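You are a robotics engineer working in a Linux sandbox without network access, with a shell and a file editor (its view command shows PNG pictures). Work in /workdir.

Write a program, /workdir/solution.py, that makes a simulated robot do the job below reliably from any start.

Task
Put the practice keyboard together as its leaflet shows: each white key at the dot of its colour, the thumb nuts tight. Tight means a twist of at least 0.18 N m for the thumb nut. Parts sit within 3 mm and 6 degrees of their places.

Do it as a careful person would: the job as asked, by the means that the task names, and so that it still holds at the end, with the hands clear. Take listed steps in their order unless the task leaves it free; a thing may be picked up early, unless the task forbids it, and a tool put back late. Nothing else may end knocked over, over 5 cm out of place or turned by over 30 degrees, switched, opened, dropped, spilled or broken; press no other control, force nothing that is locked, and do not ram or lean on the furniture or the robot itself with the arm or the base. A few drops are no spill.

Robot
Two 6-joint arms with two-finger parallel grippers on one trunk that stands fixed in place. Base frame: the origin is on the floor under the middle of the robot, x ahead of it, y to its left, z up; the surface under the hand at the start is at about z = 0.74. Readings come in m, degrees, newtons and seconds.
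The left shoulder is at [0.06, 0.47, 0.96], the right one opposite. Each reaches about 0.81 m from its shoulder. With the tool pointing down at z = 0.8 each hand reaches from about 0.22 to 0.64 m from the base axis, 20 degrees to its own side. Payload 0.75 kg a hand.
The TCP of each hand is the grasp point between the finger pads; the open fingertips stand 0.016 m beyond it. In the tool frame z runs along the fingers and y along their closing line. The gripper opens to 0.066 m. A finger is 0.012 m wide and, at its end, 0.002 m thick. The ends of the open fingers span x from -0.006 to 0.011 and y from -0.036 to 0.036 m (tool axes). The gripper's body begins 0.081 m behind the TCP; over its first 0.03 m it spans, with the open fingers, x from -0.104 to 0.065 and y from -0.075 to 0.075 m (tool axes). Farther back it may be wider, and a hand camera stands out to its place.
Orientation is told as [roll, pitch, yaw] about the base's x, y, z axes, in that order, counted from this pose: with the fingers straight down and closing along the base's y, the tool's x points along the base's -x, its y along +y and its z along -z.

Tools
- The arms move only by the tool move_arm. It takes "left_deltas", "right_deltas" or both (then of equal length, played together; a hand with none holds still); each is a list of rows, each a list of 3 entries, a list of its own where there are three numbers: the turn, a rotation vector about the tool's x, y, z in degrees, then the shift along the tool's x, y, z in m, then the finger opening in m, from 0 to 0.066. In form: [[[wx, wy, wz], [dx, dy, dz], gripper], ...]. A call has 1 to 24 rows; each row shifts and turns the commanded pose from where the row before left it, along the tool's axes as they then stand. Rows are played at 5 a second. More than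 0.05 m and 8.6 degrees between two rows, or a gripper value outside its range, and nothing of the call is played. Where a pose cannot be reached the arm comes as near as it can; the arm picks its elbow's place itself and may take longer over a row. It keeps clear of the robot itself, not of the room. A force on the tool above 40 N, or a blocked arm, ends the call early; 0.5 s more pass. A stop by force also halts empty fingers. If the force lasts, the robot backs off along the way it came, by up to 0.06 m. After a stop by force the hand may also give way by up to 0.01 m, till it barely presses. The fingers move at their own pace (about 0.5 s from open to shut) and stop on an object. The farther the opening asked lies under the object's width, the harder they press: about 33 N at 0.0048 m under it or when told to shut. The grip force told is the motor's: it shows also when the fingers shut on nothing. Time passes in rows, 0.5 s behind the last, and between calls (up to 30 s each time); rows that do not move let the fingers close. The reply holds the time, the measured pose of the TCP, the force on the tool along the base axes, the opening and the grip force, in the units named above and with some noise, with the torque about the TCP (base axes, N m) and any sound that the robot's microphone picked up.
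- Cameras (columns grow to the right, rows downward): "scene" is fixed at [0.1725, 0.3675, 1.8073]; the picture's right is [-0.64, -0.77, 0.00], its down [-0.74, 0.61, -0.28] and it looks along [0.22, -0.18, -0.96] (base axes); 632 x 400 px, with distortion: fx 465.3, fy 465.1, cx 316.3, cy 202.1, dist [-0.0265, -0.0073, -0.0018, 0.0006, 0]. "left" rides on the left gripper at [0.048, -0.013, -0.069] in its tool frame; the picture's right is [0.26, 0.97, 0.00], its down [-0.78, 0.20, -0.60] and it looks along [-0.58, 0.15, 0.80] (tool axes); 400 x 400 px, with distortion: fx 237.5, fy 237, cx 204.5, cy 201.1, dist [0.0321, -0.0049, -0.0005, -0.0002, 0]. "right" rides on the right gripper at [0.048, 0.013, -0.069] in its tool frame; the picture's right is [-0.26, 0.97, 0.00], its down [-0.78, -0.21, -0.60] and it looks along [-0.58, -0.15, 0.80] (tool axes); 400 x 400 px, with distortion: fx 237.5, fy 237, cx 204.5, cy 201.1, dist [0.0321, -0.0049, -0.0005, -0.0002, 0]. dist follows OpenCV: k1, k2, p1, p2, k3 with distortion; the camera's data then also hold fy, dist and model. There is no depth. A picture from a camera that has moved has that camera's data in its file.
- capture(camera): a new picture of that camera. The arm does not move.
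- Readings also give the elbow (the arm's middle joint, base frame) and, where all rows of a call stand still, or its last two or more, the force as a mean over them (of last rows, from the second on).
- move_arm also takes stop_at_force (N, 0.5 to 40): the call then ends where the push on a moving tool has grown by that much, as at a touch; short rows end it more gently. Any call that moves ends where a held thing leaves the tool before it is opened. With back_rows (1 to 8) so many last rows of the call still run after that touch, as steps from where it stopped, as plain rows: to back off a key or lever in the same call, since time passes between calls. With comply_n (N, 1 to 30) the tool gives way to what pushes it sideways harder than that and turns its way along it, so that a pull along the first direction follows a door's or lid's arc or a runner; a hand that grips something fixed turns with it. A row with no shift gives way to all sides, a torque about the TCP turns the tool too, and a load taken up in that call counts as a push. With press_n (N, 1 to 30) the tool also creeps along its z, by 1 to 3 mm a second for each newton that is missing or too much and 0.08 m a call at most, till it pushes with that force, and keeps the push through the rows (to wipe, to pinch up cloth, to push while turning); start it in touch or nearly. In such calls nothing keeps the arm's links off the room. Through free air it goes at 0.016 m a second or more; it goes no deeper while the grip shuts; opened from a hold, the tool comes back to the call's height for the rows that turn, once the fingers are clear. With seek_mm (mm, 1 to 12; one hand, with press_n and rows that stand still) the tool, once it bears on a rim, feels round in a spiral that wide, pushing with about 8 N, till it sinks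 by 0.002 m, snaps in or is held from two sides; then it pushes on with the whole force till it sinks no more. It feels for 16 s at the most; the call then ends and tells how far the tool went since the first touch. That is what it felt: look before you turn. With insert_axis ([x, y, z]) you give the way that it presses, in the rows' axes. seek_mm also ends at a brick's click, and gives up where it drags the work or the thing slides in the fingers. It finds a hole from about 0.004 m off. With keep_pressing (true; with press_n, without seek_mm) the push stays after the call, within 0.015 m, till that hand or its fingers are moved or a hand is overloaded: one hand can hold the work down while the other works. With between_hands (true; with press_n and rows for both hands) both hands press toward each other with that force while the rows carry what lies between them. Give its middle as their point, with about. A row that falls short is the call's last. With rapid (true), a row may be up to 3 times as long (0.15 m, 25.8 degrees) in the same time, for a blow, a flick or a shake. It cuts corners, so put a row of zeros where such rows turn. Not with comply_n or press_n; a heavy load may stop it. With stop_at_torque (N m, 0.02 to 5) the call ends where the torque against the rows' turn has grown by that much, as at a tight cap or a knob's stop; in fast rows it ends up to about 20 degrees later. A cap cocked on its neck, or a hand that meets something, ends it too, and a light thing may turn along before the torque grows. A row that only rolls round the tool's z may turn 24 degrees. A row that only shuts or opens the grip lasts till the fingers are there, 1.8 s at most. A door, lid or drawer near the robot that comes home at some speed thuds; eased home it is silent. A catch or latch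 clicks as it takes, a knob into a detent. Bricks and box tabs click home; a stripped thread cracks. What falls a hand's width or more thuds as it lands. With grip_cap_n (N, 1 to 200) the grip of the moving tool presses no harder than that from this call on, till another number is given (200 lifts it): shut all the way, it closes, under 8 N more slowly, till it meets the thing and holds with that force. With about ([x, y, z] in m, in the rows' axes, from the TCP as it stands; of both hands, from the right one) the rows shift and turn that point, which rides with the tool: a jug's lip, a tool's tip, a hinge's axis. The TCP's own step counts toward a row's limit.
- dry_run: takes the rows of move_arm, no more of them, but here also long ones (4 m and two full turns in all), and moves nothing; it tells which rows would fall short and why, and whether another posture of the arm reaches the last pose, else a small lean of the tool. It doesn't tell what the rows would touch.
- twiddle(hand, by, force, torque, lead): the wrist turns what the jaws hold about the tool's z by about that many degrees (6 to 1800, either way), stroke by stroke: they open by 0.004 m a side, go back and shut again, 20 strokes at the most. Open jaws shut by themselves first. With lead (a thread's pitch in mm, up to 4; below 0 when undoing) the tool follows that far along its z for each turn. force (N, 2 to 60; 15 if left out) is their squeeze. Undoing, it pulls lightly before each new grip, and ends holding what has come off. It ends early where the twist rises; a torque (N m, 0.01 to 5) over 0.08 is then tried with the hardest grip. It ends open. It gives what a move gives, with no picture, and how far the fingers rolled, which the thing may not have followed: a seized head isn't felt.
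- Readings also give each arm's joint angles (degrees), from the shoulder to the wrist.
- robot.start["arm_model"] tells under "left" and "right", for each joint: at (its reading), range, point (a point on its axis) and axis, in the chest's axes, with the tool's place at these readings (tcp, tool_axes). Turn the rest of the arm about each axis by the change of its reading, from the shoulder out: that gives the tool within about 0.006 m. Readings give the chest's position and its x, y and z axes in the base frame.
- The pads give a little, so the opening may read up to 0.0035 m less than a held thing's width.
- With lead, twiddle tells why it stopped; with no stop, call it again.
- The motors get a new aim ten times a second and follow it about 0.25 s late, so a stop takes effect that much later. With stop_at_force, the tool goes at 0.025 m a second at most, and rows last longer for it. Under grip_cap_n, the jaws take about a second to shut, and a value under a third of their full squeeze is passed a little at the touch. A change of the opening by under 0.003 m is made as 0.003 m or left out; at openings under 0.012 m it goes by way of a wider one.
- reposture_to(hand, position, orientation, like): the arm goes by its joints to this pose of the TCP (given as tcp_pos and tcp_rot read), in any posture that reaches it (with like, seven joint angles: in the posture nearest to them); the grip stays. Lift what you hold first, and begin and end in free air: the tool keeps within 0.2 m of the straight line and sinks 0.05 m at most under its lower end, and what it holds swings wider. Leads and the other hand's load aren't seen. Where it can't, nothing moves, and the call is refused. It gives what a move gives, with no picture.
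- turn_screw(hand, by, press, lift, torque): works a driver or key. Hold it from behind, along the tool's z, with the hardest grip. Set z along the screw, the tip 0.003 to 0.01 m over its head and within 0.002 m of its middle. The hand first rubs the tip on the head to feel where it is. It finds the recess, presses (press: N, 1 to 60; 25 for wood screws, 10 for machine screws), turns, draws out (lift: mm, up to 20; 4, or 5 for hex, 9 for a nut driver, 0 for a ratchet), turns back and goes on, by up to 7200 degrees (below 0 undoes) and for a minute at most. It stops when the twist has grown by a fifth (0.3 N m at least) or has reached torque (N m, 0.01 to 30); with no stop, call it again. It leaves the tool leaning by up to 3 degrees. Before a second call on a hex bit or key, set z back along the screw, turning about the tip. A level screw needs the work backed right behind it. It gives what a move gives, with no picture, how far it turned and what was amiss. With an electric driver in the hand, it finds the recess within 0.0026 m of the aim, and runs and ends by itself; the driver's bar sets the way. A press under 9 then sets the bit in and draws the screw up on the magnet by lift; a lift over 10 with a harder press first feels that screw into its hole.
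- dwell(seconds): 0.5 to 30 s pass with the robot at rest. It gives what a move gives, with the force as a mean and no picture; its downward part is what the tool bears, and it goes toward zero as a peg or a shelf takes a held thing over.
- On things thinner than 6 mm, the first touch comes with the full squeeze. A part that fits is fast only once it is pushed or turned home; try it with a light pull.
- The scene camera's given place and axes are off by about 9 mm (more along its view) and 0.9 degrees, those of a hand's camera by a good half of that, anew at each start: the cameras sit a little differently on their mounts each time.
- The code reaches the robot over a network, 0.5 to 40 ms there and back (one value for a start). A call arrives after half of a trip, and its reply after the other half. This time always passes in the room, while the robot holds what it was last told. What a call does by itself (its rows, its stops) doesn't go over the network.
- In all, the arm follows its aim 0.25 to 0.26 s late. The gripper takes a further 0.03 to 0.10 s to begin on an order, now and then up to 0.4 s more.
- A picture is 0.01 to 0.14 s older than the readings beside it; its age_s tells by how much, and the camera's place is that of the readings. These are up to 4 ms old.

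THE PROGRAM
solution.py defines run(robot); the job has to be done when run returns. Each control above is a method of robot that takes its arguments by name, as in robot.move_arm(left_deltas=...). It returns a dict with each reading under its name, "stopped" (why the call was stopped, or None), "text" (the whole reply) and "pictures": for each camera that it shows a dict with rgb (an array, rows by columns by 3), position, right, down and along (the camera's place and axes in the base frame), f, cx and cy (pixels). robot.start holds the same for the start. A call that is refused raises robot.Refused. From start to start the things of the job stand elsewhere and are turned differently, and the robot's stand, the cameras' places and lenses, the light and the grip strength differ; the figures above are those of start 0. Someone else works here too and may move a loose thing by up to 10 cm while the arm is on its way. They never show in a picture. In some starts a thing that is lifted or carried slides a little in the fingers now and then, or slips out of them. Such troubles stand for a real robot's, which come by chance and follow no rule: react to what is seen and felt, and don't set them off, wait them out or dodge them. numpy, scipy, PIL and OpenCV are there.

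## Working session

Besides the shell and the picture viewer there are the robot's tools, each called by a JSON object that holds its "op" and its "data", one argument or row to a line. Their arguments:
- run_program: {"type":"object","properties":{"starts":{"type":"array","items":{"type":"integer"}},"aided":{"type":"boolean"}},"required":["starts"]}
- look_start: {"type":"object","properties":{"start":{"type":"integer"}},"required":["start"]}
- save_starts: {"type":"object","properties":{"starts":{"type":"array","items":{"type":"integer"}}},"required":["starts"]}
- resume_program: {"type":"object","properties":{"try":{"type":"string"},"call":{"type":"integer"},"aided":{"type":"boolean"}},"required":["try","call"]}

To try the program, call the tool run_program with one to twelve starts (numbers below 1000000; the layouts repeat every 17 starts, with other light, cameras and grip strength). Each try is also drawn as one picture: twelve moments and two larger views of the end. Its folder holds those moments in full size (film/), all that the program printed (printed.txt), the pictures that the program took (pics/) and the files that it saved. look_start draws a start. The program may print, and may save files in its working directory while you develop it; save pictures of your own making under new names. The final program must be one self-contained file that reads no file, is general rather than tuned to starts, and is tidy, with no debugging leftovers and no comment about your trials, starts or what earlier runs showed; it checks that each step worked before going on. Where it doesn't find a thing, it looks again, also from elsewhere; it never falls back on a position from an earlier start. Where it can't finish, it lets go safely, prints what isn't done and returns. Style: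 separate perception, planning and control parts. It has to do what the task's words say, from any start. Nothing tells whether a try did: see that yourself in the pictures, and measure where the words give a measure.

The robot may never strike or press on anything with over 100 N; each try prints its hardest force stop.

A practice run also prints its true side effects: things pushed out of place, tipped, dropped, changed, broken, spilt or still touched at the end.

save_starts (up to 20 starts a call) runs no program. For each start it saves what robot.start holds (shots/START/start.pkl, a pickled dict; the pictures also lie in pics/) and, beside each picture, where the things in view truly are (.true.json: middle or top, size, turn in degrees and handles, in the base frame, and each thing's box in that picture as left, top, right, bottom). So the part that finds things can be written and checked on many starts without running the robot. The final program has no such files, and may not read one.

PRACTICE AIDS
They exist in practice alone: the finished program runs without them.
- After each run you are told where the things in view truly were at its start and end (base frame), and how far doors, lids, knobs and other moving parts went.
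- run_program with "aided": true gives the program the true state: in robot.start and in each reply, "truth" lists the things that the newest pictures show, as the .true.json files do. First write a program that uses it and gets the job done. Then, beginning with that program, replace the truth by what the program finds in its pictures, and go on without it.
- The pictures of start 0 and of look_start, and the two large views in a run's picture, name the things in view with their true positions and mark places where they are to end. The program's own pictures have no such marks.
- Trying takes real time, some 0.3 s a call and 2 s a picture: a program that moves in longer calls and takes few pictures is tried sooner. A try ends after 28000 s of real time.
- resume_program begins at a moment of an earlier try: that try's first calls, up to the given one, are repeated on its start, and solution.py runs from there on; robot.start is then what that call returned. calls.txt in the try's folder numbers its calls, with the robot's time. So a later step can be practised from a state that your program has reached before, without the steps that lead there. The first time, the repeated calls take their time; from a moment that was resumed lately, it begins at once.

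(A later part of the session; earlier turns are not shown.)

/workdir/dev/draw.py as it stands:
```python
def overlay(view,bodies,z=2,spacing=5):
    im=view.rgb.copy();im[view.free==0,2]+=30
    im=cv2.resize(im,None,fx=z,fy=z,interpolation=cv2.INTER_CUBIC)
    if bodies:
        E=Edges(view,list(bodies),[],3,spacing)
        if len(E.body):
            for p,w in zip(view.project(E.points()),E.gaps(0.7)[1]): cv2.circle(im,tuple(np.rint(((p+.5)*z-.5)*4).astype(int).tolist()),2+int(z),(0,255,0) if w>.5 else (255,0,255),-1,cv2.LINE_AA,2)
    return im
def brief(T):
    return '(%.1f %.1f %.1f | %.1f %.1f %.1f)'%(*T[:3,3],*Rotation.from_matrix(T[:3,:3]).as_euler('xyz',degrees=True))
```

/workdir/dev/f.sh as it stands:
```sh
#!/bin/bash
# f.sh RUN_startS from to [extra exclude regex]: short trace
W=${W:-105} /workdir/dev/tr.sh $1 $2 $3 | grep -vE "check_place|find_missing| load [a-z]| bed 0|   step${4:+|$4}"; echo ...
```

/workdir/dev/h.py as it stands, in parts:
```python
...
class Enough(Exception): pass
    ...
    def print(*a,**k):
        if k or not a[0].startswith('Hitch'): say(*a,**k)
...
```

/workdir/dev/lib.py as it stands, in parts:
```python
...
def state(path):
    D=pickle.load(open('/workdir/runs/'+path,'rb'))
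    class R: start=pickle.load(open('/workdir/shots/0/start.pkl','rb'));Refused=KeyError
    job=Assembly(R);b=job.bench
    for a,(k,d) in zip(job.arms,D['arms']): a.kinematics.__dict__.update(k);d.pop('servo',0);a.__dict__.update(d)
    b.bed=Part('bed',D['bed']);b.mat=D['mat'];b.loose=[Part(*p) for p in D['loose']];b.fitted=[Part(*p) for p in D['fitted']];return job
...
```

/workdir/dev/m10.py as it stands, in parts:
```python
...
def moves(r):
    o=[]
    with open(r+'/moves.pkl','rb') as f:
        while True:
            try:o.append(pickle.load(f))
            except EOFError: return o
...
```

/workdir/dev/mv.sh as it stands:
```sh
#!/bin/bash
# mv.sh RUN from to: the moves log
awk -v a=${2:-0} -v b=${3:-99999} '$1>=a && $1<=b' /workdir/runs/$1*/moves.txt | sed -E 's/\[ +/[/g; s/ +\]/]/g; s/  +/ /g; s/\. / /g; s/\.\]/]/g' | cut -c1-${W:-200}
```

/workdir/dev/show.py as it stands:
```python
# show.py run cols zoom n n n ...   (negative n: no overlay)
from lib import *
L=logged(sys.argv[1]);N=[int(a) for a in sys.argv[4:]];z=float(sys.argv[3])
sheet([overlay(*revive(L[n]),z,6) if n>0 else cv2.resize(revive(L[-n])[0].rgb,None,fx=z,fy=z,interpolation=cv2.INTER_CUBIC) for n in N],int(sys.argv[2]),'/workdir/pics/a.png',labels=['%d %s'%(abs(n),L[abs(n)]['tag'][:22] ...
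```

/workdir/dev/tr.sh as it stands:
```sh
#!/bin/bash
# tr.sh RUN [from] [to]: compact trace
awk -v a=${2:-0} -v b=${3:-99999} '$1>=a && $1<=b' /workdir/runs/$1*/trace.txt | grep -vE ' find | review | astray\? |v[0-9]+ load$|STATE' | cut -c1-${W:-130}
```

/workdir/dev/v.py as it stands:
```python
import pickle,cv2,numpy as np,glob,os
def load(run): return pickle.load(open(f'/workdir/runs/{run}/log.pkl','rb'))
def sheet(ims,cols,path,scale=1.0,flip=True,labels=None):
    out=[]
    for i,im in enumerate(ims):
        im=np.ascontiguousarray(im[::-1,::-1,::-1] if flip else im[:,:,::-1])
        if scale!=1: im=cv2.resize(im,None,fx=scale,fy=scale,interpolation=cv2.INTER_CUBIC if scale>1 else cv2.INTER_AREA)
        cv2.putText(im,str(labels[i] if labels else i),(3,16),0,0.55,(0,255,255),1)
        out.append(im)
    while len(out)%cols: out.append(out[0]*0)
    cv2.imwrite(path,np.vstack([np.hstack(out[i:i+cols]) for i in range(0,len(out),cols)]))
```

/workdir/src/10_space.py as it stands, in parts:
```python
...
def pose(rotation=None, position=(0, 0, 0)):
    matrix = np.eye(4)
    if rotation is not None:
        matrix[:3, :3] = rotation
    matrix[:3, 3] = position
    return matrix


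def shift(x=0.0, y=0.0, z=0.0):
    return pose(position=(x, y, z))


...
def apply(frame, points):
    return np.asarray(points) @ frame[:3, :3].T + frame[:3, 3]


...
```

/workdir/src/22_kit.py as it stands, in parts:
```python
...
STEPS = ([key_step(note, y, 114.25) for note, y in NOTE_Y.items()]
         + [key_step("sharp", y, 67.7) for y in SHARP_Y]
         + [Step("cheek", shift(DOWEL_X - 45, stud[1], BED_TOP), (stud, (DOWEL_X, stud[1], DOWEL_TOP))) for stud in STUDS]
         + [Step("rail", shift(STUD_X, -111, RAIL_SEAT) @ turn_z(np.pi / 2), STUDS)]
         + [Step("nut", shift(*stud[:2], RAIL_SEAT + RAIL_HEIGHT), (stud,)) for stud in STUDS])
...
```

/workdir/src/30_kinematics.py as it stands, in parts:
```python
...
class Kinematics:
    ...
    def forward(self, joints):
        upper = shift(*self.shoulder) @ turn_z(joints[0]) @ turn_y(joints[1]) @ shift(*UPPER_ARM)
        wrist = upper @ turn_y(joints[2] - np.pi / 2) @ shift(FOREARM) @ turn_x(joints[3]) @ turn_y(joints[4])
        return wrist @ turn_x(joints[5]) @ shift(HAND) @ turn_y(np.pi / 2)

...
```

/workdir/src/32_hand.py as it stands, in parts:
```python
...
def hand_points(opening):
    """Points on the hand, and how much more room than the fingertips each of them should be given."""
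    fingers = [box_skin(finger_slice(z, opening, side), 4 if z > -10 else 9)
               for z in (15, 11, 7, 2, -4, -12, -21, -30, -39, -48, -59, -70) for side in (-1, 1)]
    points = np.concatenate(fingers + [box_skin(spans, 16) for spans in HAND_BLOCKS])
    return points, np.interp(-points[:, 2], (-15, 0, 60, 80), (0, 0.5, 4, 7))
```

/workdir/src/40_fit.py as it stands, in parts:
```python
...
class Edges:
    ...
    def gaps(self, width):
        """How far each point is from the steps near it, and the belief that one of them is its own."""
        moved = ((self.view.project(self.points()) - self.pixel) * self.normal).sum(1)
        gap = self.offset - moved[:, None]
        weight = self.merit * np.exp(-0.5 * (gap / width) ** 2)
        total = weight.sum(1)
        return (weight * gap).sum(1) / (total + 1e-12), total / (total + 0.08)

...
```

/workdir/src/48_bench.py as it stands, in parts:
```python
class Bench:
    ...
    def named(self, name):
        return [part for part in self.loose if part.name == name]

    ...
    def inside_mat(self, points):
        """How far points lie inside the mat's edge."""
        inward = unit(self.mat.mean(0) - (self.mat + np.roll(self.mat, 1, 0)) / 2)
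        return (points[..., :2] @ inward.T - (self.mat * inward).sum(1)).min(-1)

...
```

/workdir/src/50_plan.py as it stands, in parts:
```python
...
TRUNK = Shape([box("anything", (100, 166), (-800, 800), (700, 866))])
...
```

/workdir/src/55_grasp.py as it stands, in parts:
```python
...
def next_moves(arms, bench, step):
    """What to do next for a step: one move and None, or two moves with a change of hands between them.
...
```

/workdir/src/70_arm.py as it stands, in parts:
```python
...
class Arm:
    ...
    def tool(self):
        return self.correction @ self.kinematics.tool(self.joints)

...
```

View /workdir/pics/a.png

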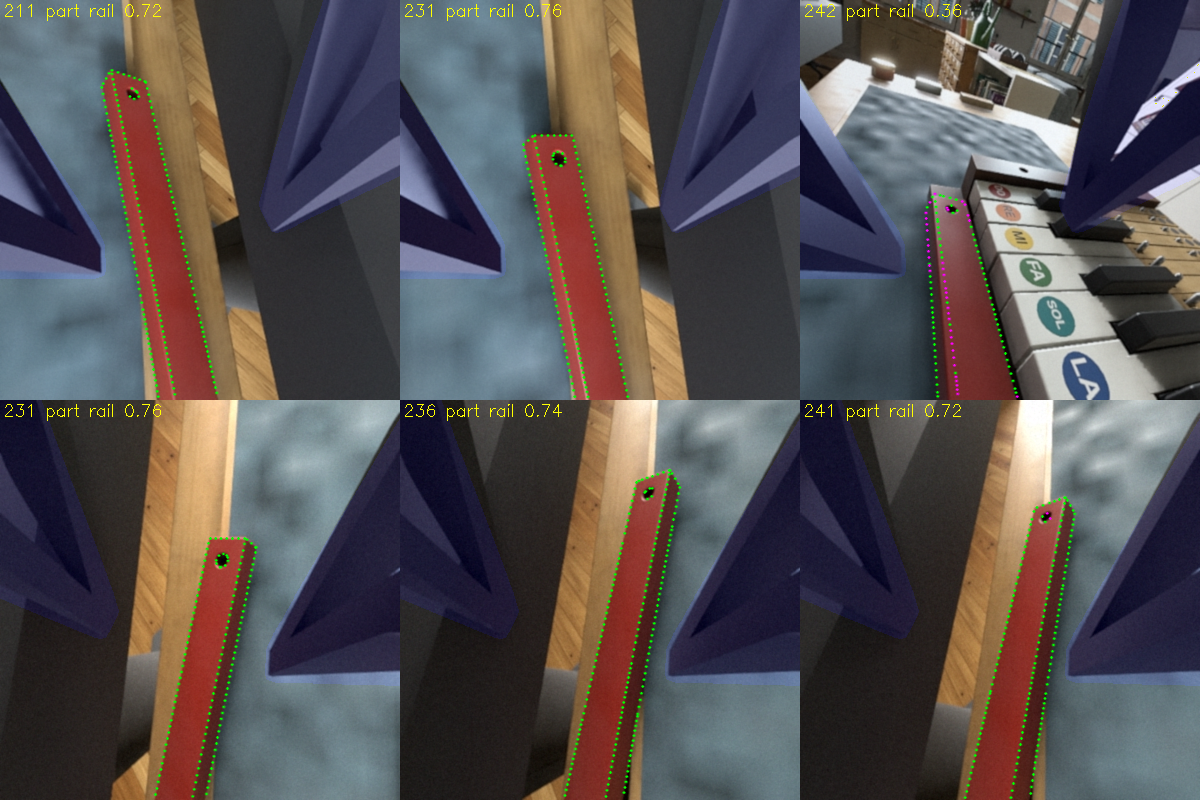

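```bash
cd /workdir/dev; grep -n "def state" -A12 lib.py; cat > /tmp/a.py <<'EOF'
from lib import *
import pickle
for run,calls,mv in (('034_start208',(542,559,576,593,610),(549,566,583,600,617)),('034_start212',(609,624,640,656,669,683),(614,631,647,659,673,686))):
    M={}
    f=open(f'/workdir/runs/{run}/moves.pkl','rb')
    try:
        while 1: m=pickle.load(f);M[m[0]]=m
    except EOFError: pass
    for c,k in zip(calls,mv):
        arms,b=state(f'{run}/state_{c}.pkl')
        m,_=next_moves(arms,b,STEPS[14]) if c==calls[0] else (m,0)
        r=b.named('rail')[0]
        if c==calls[0]: print(run,'rail',brief(r.pose@shift(*r.shape.middle)),'inside',b.inside_mat(r.middle).round(1),'level',b.level,'tool',brief(m.start@m.grasp.tool), b.mat.round())
        a=arms[M[k][1]=='right'];t=a.kinematics.tool(M[k][9]);P,sp=hand_points(47);W=apply(t,P)
        g=TRUNK.gaps(W);i=g.argmin();j=W[:,2].argmin()
        T=apply(a.kinematics.forward(M[k][9]),P)
        print(k,brief(t),'trunk gap',g[i].round(1),P[i],W[i].round(),'told gap',TRUNK.gaps(T).min().round(1),'lowest',W[j].round(),'tips',apply(t,[(3,24,15),(3,-24,15)]).round().tolist())
EOF
python3 /tmp/a.py 2>&1 || (cp /tmp/a.py a_.py; python3 a_.py)
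```

```text
43:def state(path):
44-    D=pickle.load(open('/workdir/runs/'+path,'rb'))
45-    class R: start=pickle.load(open('/workdir/shots/0/start.pkl','rb'));Refused=KeyError
46-    job=Assembly(R);b=job.bench
47-    for a,(k,d) in zip(job.arms,D['arms']): a.kinematics.__dict__.update(k);d.pop('servo',0);a.__dict__.update(d)
48-    b.bed=Part('bed',D['bed']);b.mat=D['mat'];b.loose=[Part(*p) for p in D['loose']];b.fitted=[Part(*p) for p in D['fitted']];return job
49:def states(run): return sorted(int(f.split('_')[-1][:-4]) for f in glob.glob(f'/workdir/runs/{run}/state_*.pkl'))
Traceback (most recent call last):
  File "/tmp/a.py", line 1, in <module>
    from lib import *
ModuleNotFoundError: No module named 'lib'Traceback (most recent call last):
  File "/workdir/dev/a_.py", line 10, in <module>
    arms,b=state(f'{run}/state_{c}.pkl')
    ^^^^^^
TypeError: cannot unpack non-iterable Assembly object
```

```bash
cd /workdir/dev; sed -i "s/arms,b=state(\(.*\))$/J=state(\1);arms,b=J.arms,J.bench/" a_.py; python3 a_.py; python3 - <<'EOF'
import pickle
S=pickle.load(open('/workdir/shots/4/start.pkl','rb'))
import cv2,numpy as np
ims=[]
for s in (4,8):
    im=pickle.load(open(f'/workdir/shots/{s}/start.pkl','rb'))['pictures']['scene']['rgb']
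    ims.append(cv2.resize(im[150:400,200:500,::-1],None,fx=2,fy=2,interpolation=cv2.INTER_CUBIC))
cv2.imwrite('/workdir/pics/a.png',np.hstack(ims))
EOF
```

```text
034_start208 rail (227.1 -12.1 752.2 | -21.0 2.7 96.2) inside -14.4 level 748.0681318617538 tool (230.5 -20.2 762.8 | -165.1 -20.6 90.2) [[ 232. -434.]
 [ 568. -441.]
 [ 588.  427.]
 [ 252.  435.]]
549 (233.1 -18.3 769.0 | -164.9 -21.3 90.3) trunk gap 15.9 [  7. -75. -81.] [182. -48. 863.] told gap 19.2 lowest [255. -12. 748.] tips [[252.0, -8.0, 751.0], [206.0, -13.0, 762.0]]
566 (232.3 -7.6 771.5 | 165.1 21.7 -89.7) trunk gap 14.9 [ -7.  75. -81.] [181. -37. 865.] told gap 18.5 lowest [254.  -7. 749.] tips [[205.0, -7.0, 763.0], [252.0, -3.0, 751.0]]
583 (233.2 -19.5 768.7 | -163.7 -27.3 88.5) trunk gap 15.9 [-35. -75. -81.] [182. -95. 840.] told gap 18.9 lowest [255. -12. 748.] tips [[252.0, -8.0, 751.0], [206.0, -13.0, 763.0]]
600 (232.7 -10.7 771.5 | 164.0 27.3 -91.7) trunk gap 14.7 [ 35.  75. -81.] [181. -86. 843.] told gap 17.9 lowest [254.  -9. 748.] tips [[206.0, -9.0, 763.0], [252.0, -4.0, 751.0]]
617 (237.3 -76.3 766.6 | -170.2 -32.2 90.4) trunk gap 11.3 [ 35. -75. -81.] [177. -96. 864.] told gap 13.5 lowest [261. -68. 749.] tips [[258.0, -64.0, 752.0], [211.0, -68.0, 759.0]]
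034_start212 rail (216.7 93.9 753.6 | -15.3 -2.4 81.6) inside -14.5 level 751.0126719606319 tool (228.5 159.5 765.6 | 165.1 -31.6 -89.9) [[ 228.  456.]
 [ 236. -409.]
 [ 572. -405.]
 [ 563.  459.]]
614 (228.7 162.5 794.7 | 165.1 -31.5 -89.3) trunk gap 10.1 [-35.  75. -81.] [176. 243. 860.] told gap 6.1 lowest [251. 153. 775.] tips [[202.0, 155.0, 789.0], [248.0, 149.0, 779.0]]
631 (224.6 103.2 771.8 | 159.1 -21.1 -89.5) trunk gap 16.8 [-35.  75. -81.] [183. 172. 855.] told gap 12.5 lowest [244.  97. 749.] tips [[197.0, 98.0, 768.0], [242.0, 92.0, 752.0]]
647 (223.0 102.1 772.6 | 159.7 -12.3 -92.8) trunk gap 17.0 [ -7.  75. -81.] [182. 133. 871.] told gap 12.2 lowest [243.  98. 749.] tips [[195.0, 99.0, 768.0], [240.0, 94.0, 751.0]]
659 (221.0 99.5 810.0 | -158.7 19.3 90.0) trunk gap 24.7 [  8.5 -26.7  15. ] [191. 106. 803.] told gap 22.1 lowest [240. 100. 785.] tips [[238.0, 95.0, 788.0], [193.0, 101.0, 804.0]]
673 (227.4 164.2 790.8 | 165.2 -23.1 -91.4) trunk gap 11.3 [-35.  75. -81.] [177. 236. 867.] told gap 8.1 lowest [249. 157. 770.] tips [[200.0, 159.0, 784.0], [246.0, 153.0, 773.0]]
686 (221.5 95.2 808.1 | -159.9 11.9 86.8) trunk gap 25.2 [ -2.  -26.7  15. ] [191.  94. 804.] told gap 23.9 lowest [242.  98. 784.] tips [[239.0, 93.0, 786.0], [194.0, 98.0, 802.0]]
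```

View /workdir/runs/034_start212/film.png

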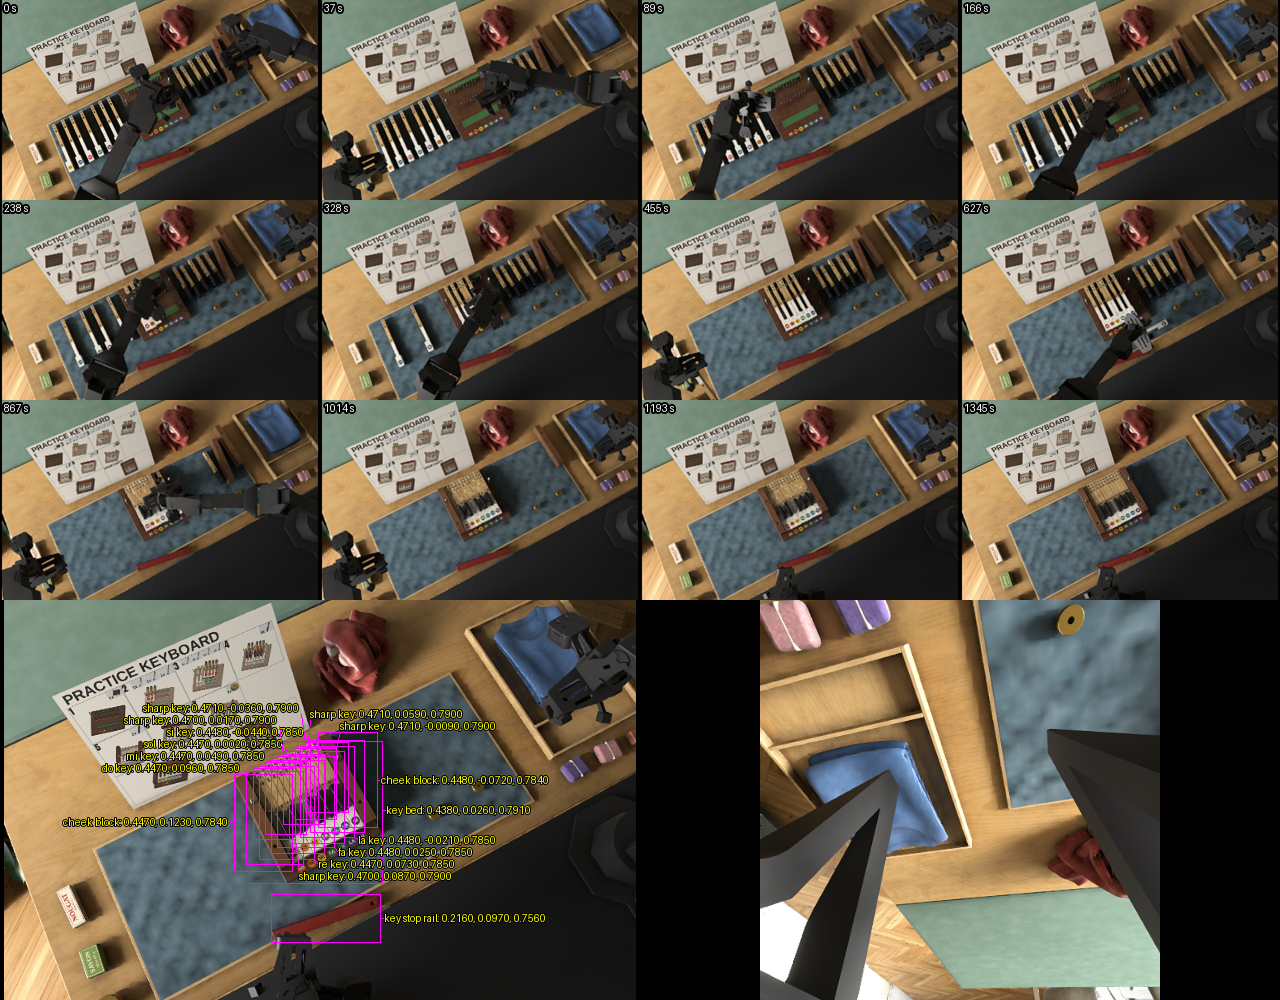

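```bash
cd /workdir
W=135 dev/f.sh 034_start209 100 222 "check_bed|stray\?" | head -40; dev/mv.sh 034_start209 133 137;  dev/mv.sh 034_start209 153 156; grep -E " v[0-9]+ (part|check_place)" runs/034_start209/trace.txt | cut -c1-50 | tr '\n' ';'
```

```text
102 203s INJECT re 0.97 (407.4 152.8 880.9 | -179.8 -11.5 0.9)
104 206s HITCH fit the left arm did not get through
114 217s STEP re re left False True -1.6 (112.0 -11.5 9.0 | -90.0 0.0 0.0)
117 240s v21 part re 0.27
117 240s HITCH fit the re is not where it was
126 257s stray 0.0 re (438.6 183.2 789.9 | -0.0 -12.0 -16.0)
132 274s stray 0.55 re (435.5 199.4 795.3 | 145.6 -14.2 -19.0)
132 274s STEP re re left False True -2.8 (118.0 0.0 -2.5 | -0.0 0.0 180.0)
134 302s v29 part re 0.54
136 306s HITCH fit the fingers do not get down to the re
145 321s stray 0.48 re (437.1 198.3 793.9 | 141.9 -16.4 -19.0)
151 349s stray 0.51 re (436.5 198.5 793.7 | 142.0 -16.3 -19.0)
151 349s STEP re re left False True -2.4 (87.0 0.0 -2.5 | 0.0 0.0 0.0)
154 379s v37 part re 0.37
156 383s HITCH fit the fingers do not get down to the re
165 400s stray 0.53 re (437.7 197.9 794.1 | 141.1 -16.6 -18.8)
171 429s stray 0.51 re (437.9 197.3 793.7 | 141.1 -16.4 -18.7)
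171 429s STEP re re left False True -2.4 (93.0 0.0 -2.5 | -0.0 0.0 180.0)
173 452s v45 part re 0.54
175 456s HITCH fit the fingers do not get down to the re
185 476s stray 0.5 re (439.2 197.1 793.5 | 141.8 -16.4 -19.0)
191 503s stray 0.5 re (439.0 196.9 793.1 | 141.4 -16.3 -19.0)
191 503s STEP re re left False True -1.8 (118.0 0.0 -2.5 | -0.0 0.0 180.0)
193 530s v53 part re 0.51
195 534s HITCH fit the fingers do not get down to the re
205 553s STEP re re left False True -2.3 (118.0 -11.5 9.0 | 90.0 0.0 180.0)
207 568s v58 part re 0.30
207 568s HITCH fit the re is not where it was
216 585s stray 0.44 re (441.4 196.6 794.8 | 141.7 -17.1 -18.9)
222 606s stray 0.47 re (440.8 196.4 793.7 | 141.9 -16.6 -19.4)
222 606s END real 1038 cpu 267
...
133 l 7 True q [-22 25 104 -48 45 38] dq [0 0.53 0.23 -0.48 -0.51 0.74] err [-0.02 -0.02 -0.04 0.01 -0.07 -0.04] miss [-0.4 0.2 -0.3] [2.2, -1.0, 3.4] [0.02, 0.18, -0.19] 66.0
135 l 3 True q [-22 28 105 -51 43 42] dq [0.03 0.55 0.08 -0.48 -0.33 0.71] err [-0 0.16 0.15 -0.06 -0.18 0.08] miss [0.6 -0.5 2] [-1.1, 0.1, 3.4] [-0.01, 0.18, -0.15] 23.0
136 l 6 True SURPRISE q [-22 30 105 -53 42 45] dq [0 0.19 0 -0.18 -0.11 0.24] err [0.24 -1.68 0.02 0.51 0.82 -1.03] miss [-2 -0.2 -13.3] [-16.1, 13.1, 25.1] [0.3, 0.15, 0.03] 21.8
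137 l 16 True q [-22 22 103 -46 49 34] dq [0 -0.09 -0.04 0.08 0.09 -0.12] err [-0.01 0.1 0.04 -0.17 -0.09 0.18] miss [0 0.2 0.8] [0.4, -1.7, -4.7] [-0.02, -0.18, 0.14] 23.0
153 l 32 True q [-20 23 113 -58 44 -129] dq [0 0.65 0.2 -0.65 -0.47 0.96] err [0.04 0.08 -0.1 0.12 0.21 -0.08] miss [0.1 -0.1 0.2] [1.9, -0.8, 3.2] [-0.03, 0.16, -0.18] 65.9
155 l 3 True q [-20 27 113 -62 42 -123] dq [0.05 0.64 0.06 -0.76 -0.26 1] err [0.01 -0 -0.02 -0.3 -0.1 0.56] miss [-0.9 0.3 -0.4] [1.8, -0.7, 2.4] [-0.02, 0.03, -0.07] 30.9
156 l 7 True SURPRISE q [-20 29 113 -65 42 -120] dq [-0 0.18 -0.01 -0.16 -0.06 0.2] err [0.3 -2.12 0.02 0.63 1.16 -1.03] miss [-2.6 0.8 -16.3] [-17.5, 15.6, 28.9] [0.4, 0.28, 0.06] 28.9
69 152s v1 part do 0.84;95 194s v14 part re 0.80;114 217s v18 check_place [];117 240s v21 part re 0.27;126 257s v23 check_place ['re'];132 274s v26 check_place [];134 302s v29 part re 0.54;145 321s v31 check_place [];151 349s v34 check_place [];154 379s v37 part re 0.37;165 400s v39 check_place [];171 429s v42 check_place [];173 452s v45 part re 0.54;185 476s v47 check_place [];191 503s v50 check_place [];193 530s v53 part re 0.51;205 553s v55 check_place [];207 568s v58 part re 0.30;216 585s v60 check_place [];222 606s v63 check_place [];
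```

```bash
cd /workdir; python3 dev/show.py 034_start209 3 1 18 -19 -26 27 -29 37; sed -n 1,108p src/22_kit.py | grep -v "^$" | sed -n 1,200p | tail -75
```

```text
SHARP_Y = [PIN_Y[k] for k in (1, 3, 6, 8, 10)]
DOT_Y = {note: (3 - k) * 23.5 for k, note in enumerate(NOTES)}
BED_TOP, KEY_SEAT, KEY_HEIGHT, CHEEK_HEIGHT, RAIL_HEIGHT, NUT_HEIGHT = 16.5, 25.8, 18.0, 36.0, 16.0, 14.0
BALANCE_X, BALANCE_TOP, GUIDE_X, GUIDE_TOP = 19.4, 53.6, 82.5, 47.5
STUD_X, STUD_Y, STUD_TOP, SHANK_TOP, DOWEL_X, DOWEL_TOP = 50.6, 98.0, 84.6, 64.0, -50.2, 30.5
THREAD_LENGTH, THREAD_PITCH = 6.0, 1.0
PRINT = 0.03
def bed_shape():
    width = around(0, 165.4)
    solids = [box("walnut", around(0, 243.4), around(0, 222.6), (0, BED_TOP)),
              box("felt", (-74, -46), width, (BED_TOP, 19.5)),
              box("maple", around(BALANCE_X, 6.5), width, (BED_TOP, KEY_SEAT - 0.3)),
              box("crimson", around(BALANCE_X, 6.5), width, (KEY_SEAT - 0.3, KEY_SEAT)),
              box("maple", (94.6, 110.9), width, (BED_TOP, 26.2)),
              box("felt", (94.6, 110.9), width, (26.2, 26.5))]
    solids += [rod(note, -109.2, y, 9, (BED_TOP - 2, BED_TOP + PRINT)) for note, y in DOT_Y.items()]
    for y in PIN_Y:
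        solids += pin("steel", BALANCE_X, y, 1.5, (KEY_SEAT, BALANCE_TOP))
        solids += pin("steel", GUIDE_X, y, 1.5, (BED_TOP, GUIDE_TOP))
    for y in (-STUD_Y, STUD_Y):
        solids += [rod("steel", STUD_X, y, 2.6, (BED_TOP, SHANK_TOP)), rod("steel", STUD_X, y, 2.9, (SHANK_TOP, STUD_TOP))]
        solids += pin("steel", DOWEL_X, y, 2.6, (BED_TOP, DOWEL_TOP))
    return Shape(solids)
def key_fittings(hole_x):
    through = (-PRINT, KEY_HEIGHT + PRINT)
    return [box("hole", around(hole_x, 6.4), around(0, 4.55), through),
            box("hole", around(hole_x + 63, 8.3), around(0, 4.45), through),
            rod("lead", hole_x + 77.1, 0, 4, (KEY_HEIGHT - 2, through[1])),
            rod("lead", hole_x + 89.1, 0, 4, (KEY_HEIGHT - 2, through[1]))]
def white_key_shape(note):
    head, tail, body = DOT_Y[note] - NOTE_Y[note], around(0, 13), (0, KEY_HEIGHT)
    return Shape([box("white", (0, 44.3), around(head, 21.5), body),
                  box("white", (44.3, 105.2), tail, (KEY_HEIGHT - 0.4, KEY_HEIGHT)),
                  box("maple", (44.3, 105.2), tail, (0, KEY_HEIGHT - 0.4)),
                  box("maple", (105.2, 210), tail, body),
                  rod(note, 16.9, head, 8.8, (KEY_HEIGHT - 2, KEY_HEIGHT + PRINT))] + key_fittings(114.25))
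def sharp_shape():
    tail, body = around(0, 12.5), (0, KEY_HEIGHT)
    return Shape([box("black", (0, 58.5), tail, body), box("black", (3, 58.5), around(0, 10), (KEY_HEIGHT, 28.6)),
                  box("maple", (58.5, 163.6), tail, body)] + key_fittings(67.7))
def bar_shape(material, length, width, height, holes):
    return Shape([box(material, (0, length), around(0, width), (0, height))]
                 + [rod("hole", x, 0, radius, (-PRINT, height + PRINT)) for x, radius in holes])
def nut_shape():
    return Shape([rod("brass", 0, 0, 13, (4.1, NUT_HEIGHT - 0.7)), rod("brass", 0, 0, 12.3, (3.4, NUT_HEIGHT)),
                  rod("brass", 0, 0, 8, (0, 3.4)), rod("bore", 0, 0, 3.35, (-PRINT, NUT_HEIGHT + PRINT))])
SHAPES = {"bed": bed_shape(), **{note: white_key_shape(note) for note in NOTES}, "sharp": sharp_shape(),
          "cheek": bar_shape("walnut", 210, 24.8, CHEEK_HEIGHT, ((45, 3.7), (145.8, 3.7))),
          "rail": bar_shape("red", 222, 23.8, RAIL_HEIGHT, ((13, 3.85), (209, 3.85))), "nut": nut_shape()}
class Part:
    """One thing of the kit. Its pose is None while it isn't known where the thing is."""
    def __init__(self, name, place=None):
        self.name, self.shape, self.pose = name, SHAPES[name], place
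        self.kind = "key" if name in NOTES else name
    @property
    def middle(self):
        return apply(self.pose, self.shape.middle)
    @property
    def upright(self):
        return self.pose[2, 2] > 0.7 if self.kind == "nut" else not quarter_turns(self.pose)
    @property
    def lowest(self):
        return apply(self.pose, self.shape.corners)[:, 2].min()
# A step of the leaflet: the part, its seat in the bed's frame, and the pins (x, y, top) that it goes on to.
Step = collections.namedtuple("Step", "name seat pins")
def key_step(name, y, hole_x):
    return Step(name, shift(BALANCE_X - hole_x, y, KEY_SEAT), ((BALANCE_X, y, BALANCE_TOP), (GUIDE_X, y, GUIDE_TOP)))
STUDS = ((STUD_X, STUD_Y, STUD_TOP), (STUD_X, -STUD_Y, STUD_TOP))
RAIL_SEAT = BED_TOP + CHEEK_HEIGHT
STEPS = ([key_step(note, y, 114.25) for note, y in NOTE_Y.items()]
         + [key_step("sharp", y, 67.7) for y in SHARP_Y]
         + [Step("cheek", shift(DOWEL_X - 45, stud[1], BED_TOP), (stud, (DOWEL_X, stud[1], DOWEL_TOP))) for stud in STUDS]
         + [Step("rail", shift(STUD_X, -111, RAIL_SEAT) @ turn_z(np.pi / 2), STUDS)]
         + [Step("nut", shift(*stud[:2], RAIL_SEAT + RAIL_HEIGHT), (stud,)) for stud in STUDS])
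TABLE, MAT_THICKNESS = 740.0, 9.0
```

View /workdir/pics/a.png

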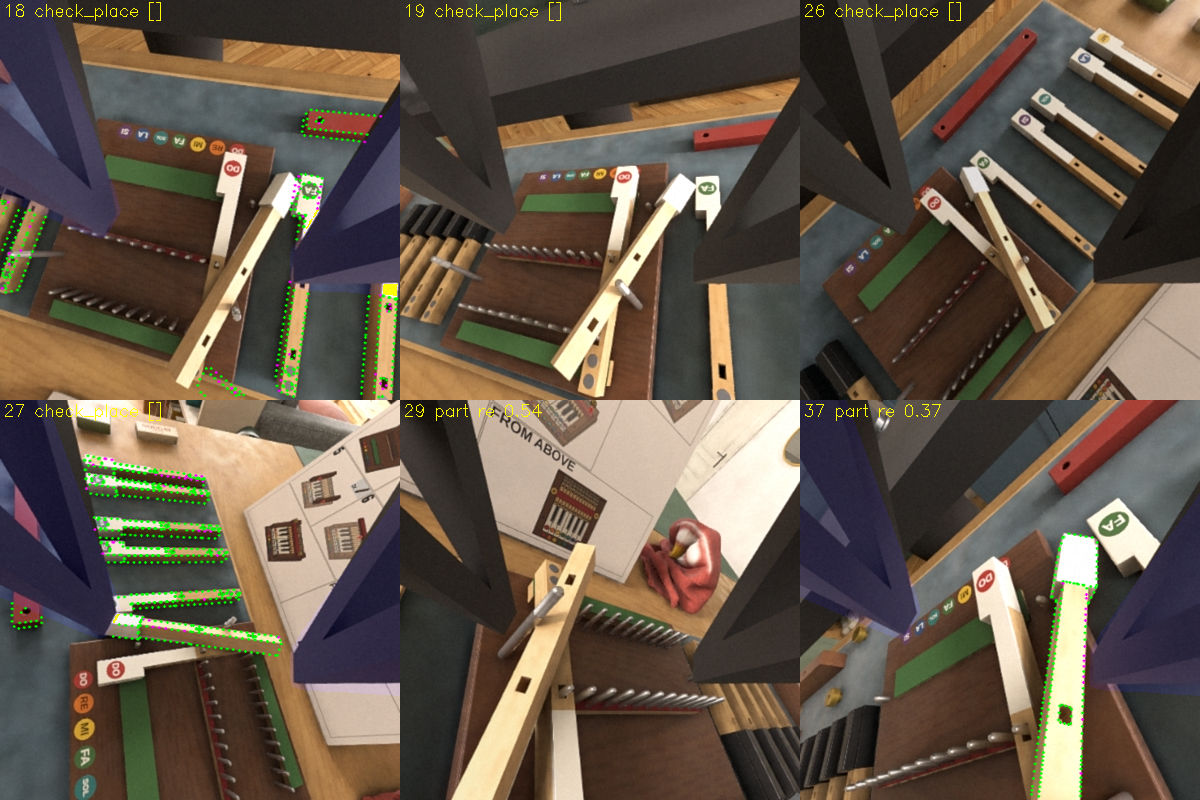

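```bash
cd /workdir
W=125 dev/f.sh 034_start214 612 690 "check_bed|stray\?|holes| ! " | head -40;W=125 dev/f.sh 034_start214 835 948 "check_bed|stray\?|holes| ! " | head -50; grep " ! " runs/034_start214/trace.txt | cut -c1-100 | tail -8
```

```text
616 1076s INJECT nut 0.87 (468.4 49.6 973.3 | 147.1 -27.8 107.3)
618 1078s HITCH fit the right arm did not get through
628 1097s stray 0.55 nut (488.4 57.3 803.7 | 129.9 -0.6 -62.1)
634 1128s STEP nut nut left True False 2.9 (-7.6 0.0 15.2 | 180.0 -35.0 -0.0)
635 1135s HITCH fit the left arm did not get through
645 1152s stray 0.0 nut None
651 1163s STEP nut nut left True False 3.3 (-8.3 0.0 14.0 | 180.0 -43.0 -0.0)
652 1170s HITCH fit the left arm did not get through
662 1186s stray 0.0 nut None
668 1198s STEP nut nut right False False 3.1 (-3.0 0.0 18.5 | 180.0 0.0 -0.0)
671 1216s v265 part nut 0.79
674 1221s gripped 24.7 [-0.  -0.7  0.5] 22.0
...
835 1513s   turn 4 0.16 0.19 24.5 [ 0.  -0.7  0.2]
836 1514s   turn 4 0.24 0.27 24.5 [-0.4 -0.1  0.4]
838 1516s v297 nut 0.82 all 0.72 (50.6 97.8 69.6 | 0.0 -0.0 0.0)
838 1516s stroke 0.24 gap 1.09
839 1518s STEP nut nut right True False 2.5 (-7.6 0.0 15.2 | 180.0 -35.0 -0.0)
842 1526s v298 part nut 0.22
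842 1526s HITCH fit the nut is not where it was
854 1550s stray 0.0 nut None
861 1565s STEP nut nut left True False 4.5 (-8.3 0.0 14.0 | 180.0 -43.0 -0.0)
862 1572s HITCH fit the left arm did not get through
871 1586s STEP nut nut left False False 4.1 (-6.6 0.0 16.3 | 180.0 -26.0 -0.0)
873 1600s v310 part nut 0.49
873 1600s HITCH fit the nut is not where it was
882 1620s STEP nut nut right True False 3.4 (1.9 0.0 18.8 | 180.0 30.0 0.0)
886 1638s HITCH fit the right arm did not get through
898 1666s stray 0.24 nut (309.8 34.0 772.7 | -43.4 26.4 2.9)
905 1693s STEP nut nut left True False 4.6 (3.8 0.0 18.2 | 180.0 42.0 0.0)
907 1704s HITCH fit the left arm did not get through
916 1720s STEP nut nut left False False 4.4 (1.9 0.0 18.8 | 180.0 30.0 0.0)
917 1731s HITCH fit the left arm did not get through
926 1747s stray 0.36 nut (313.5 25.7 773.0 | 17.8 -14.0 145.1)
932 1763s STEP nut nut left False False 5.2 (-7.6 0.0 15.2 | 180.0 -35.0 -0.0)
933 1775s HITCH fit the left arm did not get through
942 1790s stray 0.0 nut None
948 1801s END real 3466 cpu 292
...
617 1077s   ! move_arm None heard: thud
635 1135s   ! move_arm None left hand out of reach, approached as far as the arm can: row 13 (row 13
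652 1170s   ! move_arm None left hand out of reach, approached as far as the arm can: row 16 (row 16
862 1572s   ! move_arm None left hand out of reach, approached as far as the arm can: row 16 (row 16
886 1638s   ! move_arm None right hand out of reach, approached as far as the arm can: row 7 (row 7:
907 1704s   ! move_arm None left hand out of reach, approached as far as the arm can: row 11 (row 11
917 1731s   ! move_arm None left hand out of reach, approached as far as the arm can: row 11 (row 11
933 1775s   ! move_arm None left hand out of reach, approached as far as the arm can: row 14 (row 14
```

```bash
cd /workdir; grep -h "out of reach" runs/034_start*/trace.txt runs/033_start*/trace.txt | sed 's/.*hand out of reach, approached as far as the arm can://' | cut -c1-170; grep -c "out of reach" runs/034_start*/trace.txt | tr '\n' ' '; cd dev; cat > a_.py <<'EOF'
from lib import *
for c in (634,651,839,861,882,905,916,932):
    J=state(f'034_start214/state_{c}.pkl');print(c,[brief(p.pose) for p in J.bench.loose], brief(J.bench.bed.pose))
EOF
python3 a_.py; cd ..; for c in 635 652 862 886 907 917 933; do W=110 dev/mv.sh 034_start214 $c $c; done;  grep -E " v[0-9]+ (part|check_place)" runs/034_start214/trace.txt | awk '$1>835' | cut -c1-50 | tr '\n' ';'
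```

```text
 row 5 (row 5: the arm would meet the robot's body; short by 0.004 m and 0.0 degrees)
 row 3 (row 3: the arm would meet the robot's body; short by 0.009 m and 0.0 degrees)
 row 5 (row 5: the arm would meet the robot's body; short by 0.004 m and 0.0 degrees)
 row 3 (row 3: the arm would meet the robot's body; short by 0.004 m and 0.0 degrees)
 row 20 (row 20: the arm would meet the robot's body; short by 0.004 m and 0.0 degrees)
 row 13 (row 13: the arm would meet the robot's body; short by 0.021 m and 0.0 degrees)
 row 16 (row 16: the arm would meet the robot's body; short by 0.028 m and 0.0 degrees)
 row 16 (row 16: the arm would meet the robot's body; short by 0.022 m and 0.0 degrees)
 row 7 (row 7: the arm would meet the robot's body; short by 0.007 m and 0.0 degrees)
 row 11 (row 11: the arm would meet the robot's body; short by 0.027 m and 1.0 degrees)
 row 11 (row 11: the arm would meet the robot's body; short by 0.024 m and 0.0 degrees)
 row 14 (row 14: the arm would meet the robot's body; short by 0.018 m and 0.0 degrees)
 row 5 (row 5: the arm would meet the robot's body; short by 0.005 m and 0.0 degrees)
runs/034_start204/trace.txt:0 runs/034_start206/trace.txt:0 runs/034_start208/trace.txt:0 runs/034_start209/trace.txt:0 runs/034_start211/trace.txt:0 runs/034_start212/trace.txt:5 runs/034_start214/trace.txt:7 runs/034_start215/trace.txt:0 runs/034_start216/trace.txt:0 runs/034_start217/trace.txt:0 runs/034_start218/trace.txt:0 runs/034_start220/trace.txt:0 634 ['(320.2 -243.0 749.8 | 0.0 0.0 91.1)', '(189.5 264.9 741.3 | -0.0 0.0 -0.1)'] (414.1 9.1 750.3 | 0.0 -0.0 -0.4)
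651 ['(320.2 -243.0 749.8 | 0.0 0.0 91.1)', '(188.8 193.6 741.5 | 0.0 0.0 0.1)'] (413.7 8.8 750.3 | 0.0 -0.0 -0.4)
839 ['(196.2 -218.3 749.7 | 18.8 1.0 1.0)'] (413.8 12.9 750.3 | -0.0 0.0 -0.5)
861 ['(197.1 103.3 750.3 | -0.0 -0.0 31.9)'] (414.4 10.3 750.3 | 0.0 -0.0 -0.3)
882 ['(183.2 -3.7 751.4 | 18.6 1.9 1.4)'] (414.3 10.2 750.3 | -0.0 -0.0 -0.2)
905 ['(192.8 261.1 742.2 | -0.0 -0.0 -0.6)'] (414.5 9.8 750.3 | 0.0 0.0 -0.3)
916 ['(189.1 126.7 741.4 | -0.0 0.0 15.7)'] (414.0 9.6 750.3 | 0.0 -0.0 -0.2)
932 ['(191.1 246.1 741.3 | -0.0 -0.0 -4.4)'] (413.5 10.5 750.3 | -0.0 -0.0 -0.2)
635 l 14 False q [-41 13 125 -18 72 -26] dq [0 0.79 0.18 -0.13 -0.9 0.39] err [-0.04 -6.96 -1.29 1.17 7.82 -3.
652 l 17 False q [-40 15 125 -40 66 -40] dq [0 0.87 0.13 -0.33 -0.71 0.77] err [-0.08 -8.59 -1.04 3.09 6.66 -7
862 l 17 False q [-50 23 110 -43 65 -52] dq [0 0.67 0.13 -0.28 -0.54 0.66] err [-0.17 -6.27 -0.69 2.35 4.27 -6
886 r 31 False q [61 38 83 37 70 -153] dq [0 0.5 0.21 0.12 -0.59 -0.41] err [-0.18 -1.75 -0.7 -0.08 1.88 0.42]
907 l 36 False q [-31 10 133 -33 68 146] dq [0 0.96 0.17 -0.3 -0.88 0.76] err [0.1 -9.18 -1.49 3.06 8.33 -7.01
917 l 12 False q [-56 20 110 -26 65 127] dq [0 0.65 0.23 -0.22 -0.75 0.51] err [0.16 -6.03 -1.56 1.94 6.44 -4.
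933 l 15 False q [-40 13 126 -23 68 -32] dq [0 0.8 0.18 -0.19 -0.87 0.5] err [-0.05 -6.69 -1.18 1.42 6.65 -4.0
842 1526s v298 part nut 0.22;854 1550s v300 check_place ['nut'];861 1565s v303 check_place [];871 1586s v307 check_place [];873 1600s v310 part nut 0.49;882 1620s v312 check_place [];898 1666s v316 check_place ['nut'];905 1693s v319 check_place [];916 1720s v323 check_place [];926 1747s v327 check_place ['nut'];932 1763s v330 check_place [];942 1790s v334 check_place ['nut'];948 1801s v337 check_place [];
```

```bash
cd /workdir; grep -E " v[0-9]+ (part|check_place|check_bed)" runs/034_start214/trace.txt | awk '$1>615 && $1<670' | cut -c1-40 | tr '\n' ';'; python3 dev/show.py 034_start214 3 1 -246 -247 -248 310 -316 -319; sed -n 1,400p src/45_find.py | grep -n "^def \|^class \|^[A-Z]"
```

```text
622 1087s v244 check_bed True (414.1 9.1;628 1097s v245 check_place [];634 1128s v248 check_place [];639 1141s v251 check_bed True (413.7 8.8;645 1152s v252 check_place ['nut'];651 1163s v255 check_place [];656 1176s v258 check_bed True (414.1 8.8;662 1186s v259 check_place ['nut'];668 1198s v262 check_place [];7:MARKS = {
24:SURFACES = ("anything", "mat", "walnut", "maple", "white", "black", "felt", "red", "brass")
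25:LIKELY, SURE, LOCKED = {"key": 0.47, "sharp": 0.5, "cheek": 0.6, "rail": 0.5, "nut": 0.57}, 0.68, 0.7
28:def surface_odds(view):
36:class TopView:
96:def pooled(supports):
101:def lock(view, bodies, doubt, attempts):
118:def find_bed(view, level):
129:def calibrate(views, landmarks, reach=3):
139:def colour_excess(views, bed):
150:def colour_agreement(views, part, others):
169:def white_surroundings(views, key, others):
181:def lying(shape, quarters):
187:def end_for_end(shape):
191:def clearest_views(views, part, count, least=0.12):
198:def rate(views, part, others, reaches, freedom):
212:def rate_along(views, part, others):
224:def rate_aloft(view, part, tool):
236:def identify(views, names, frame, others):
262:def overlap(part, other):
268:def find_parts(views, bench):
291:def likely_slides(view, things):
310:def follow_bed(view, bench):
328:def close_in(view, bench):
346:def misfit(part, seat):
352:def in_seat(part, seat):
```

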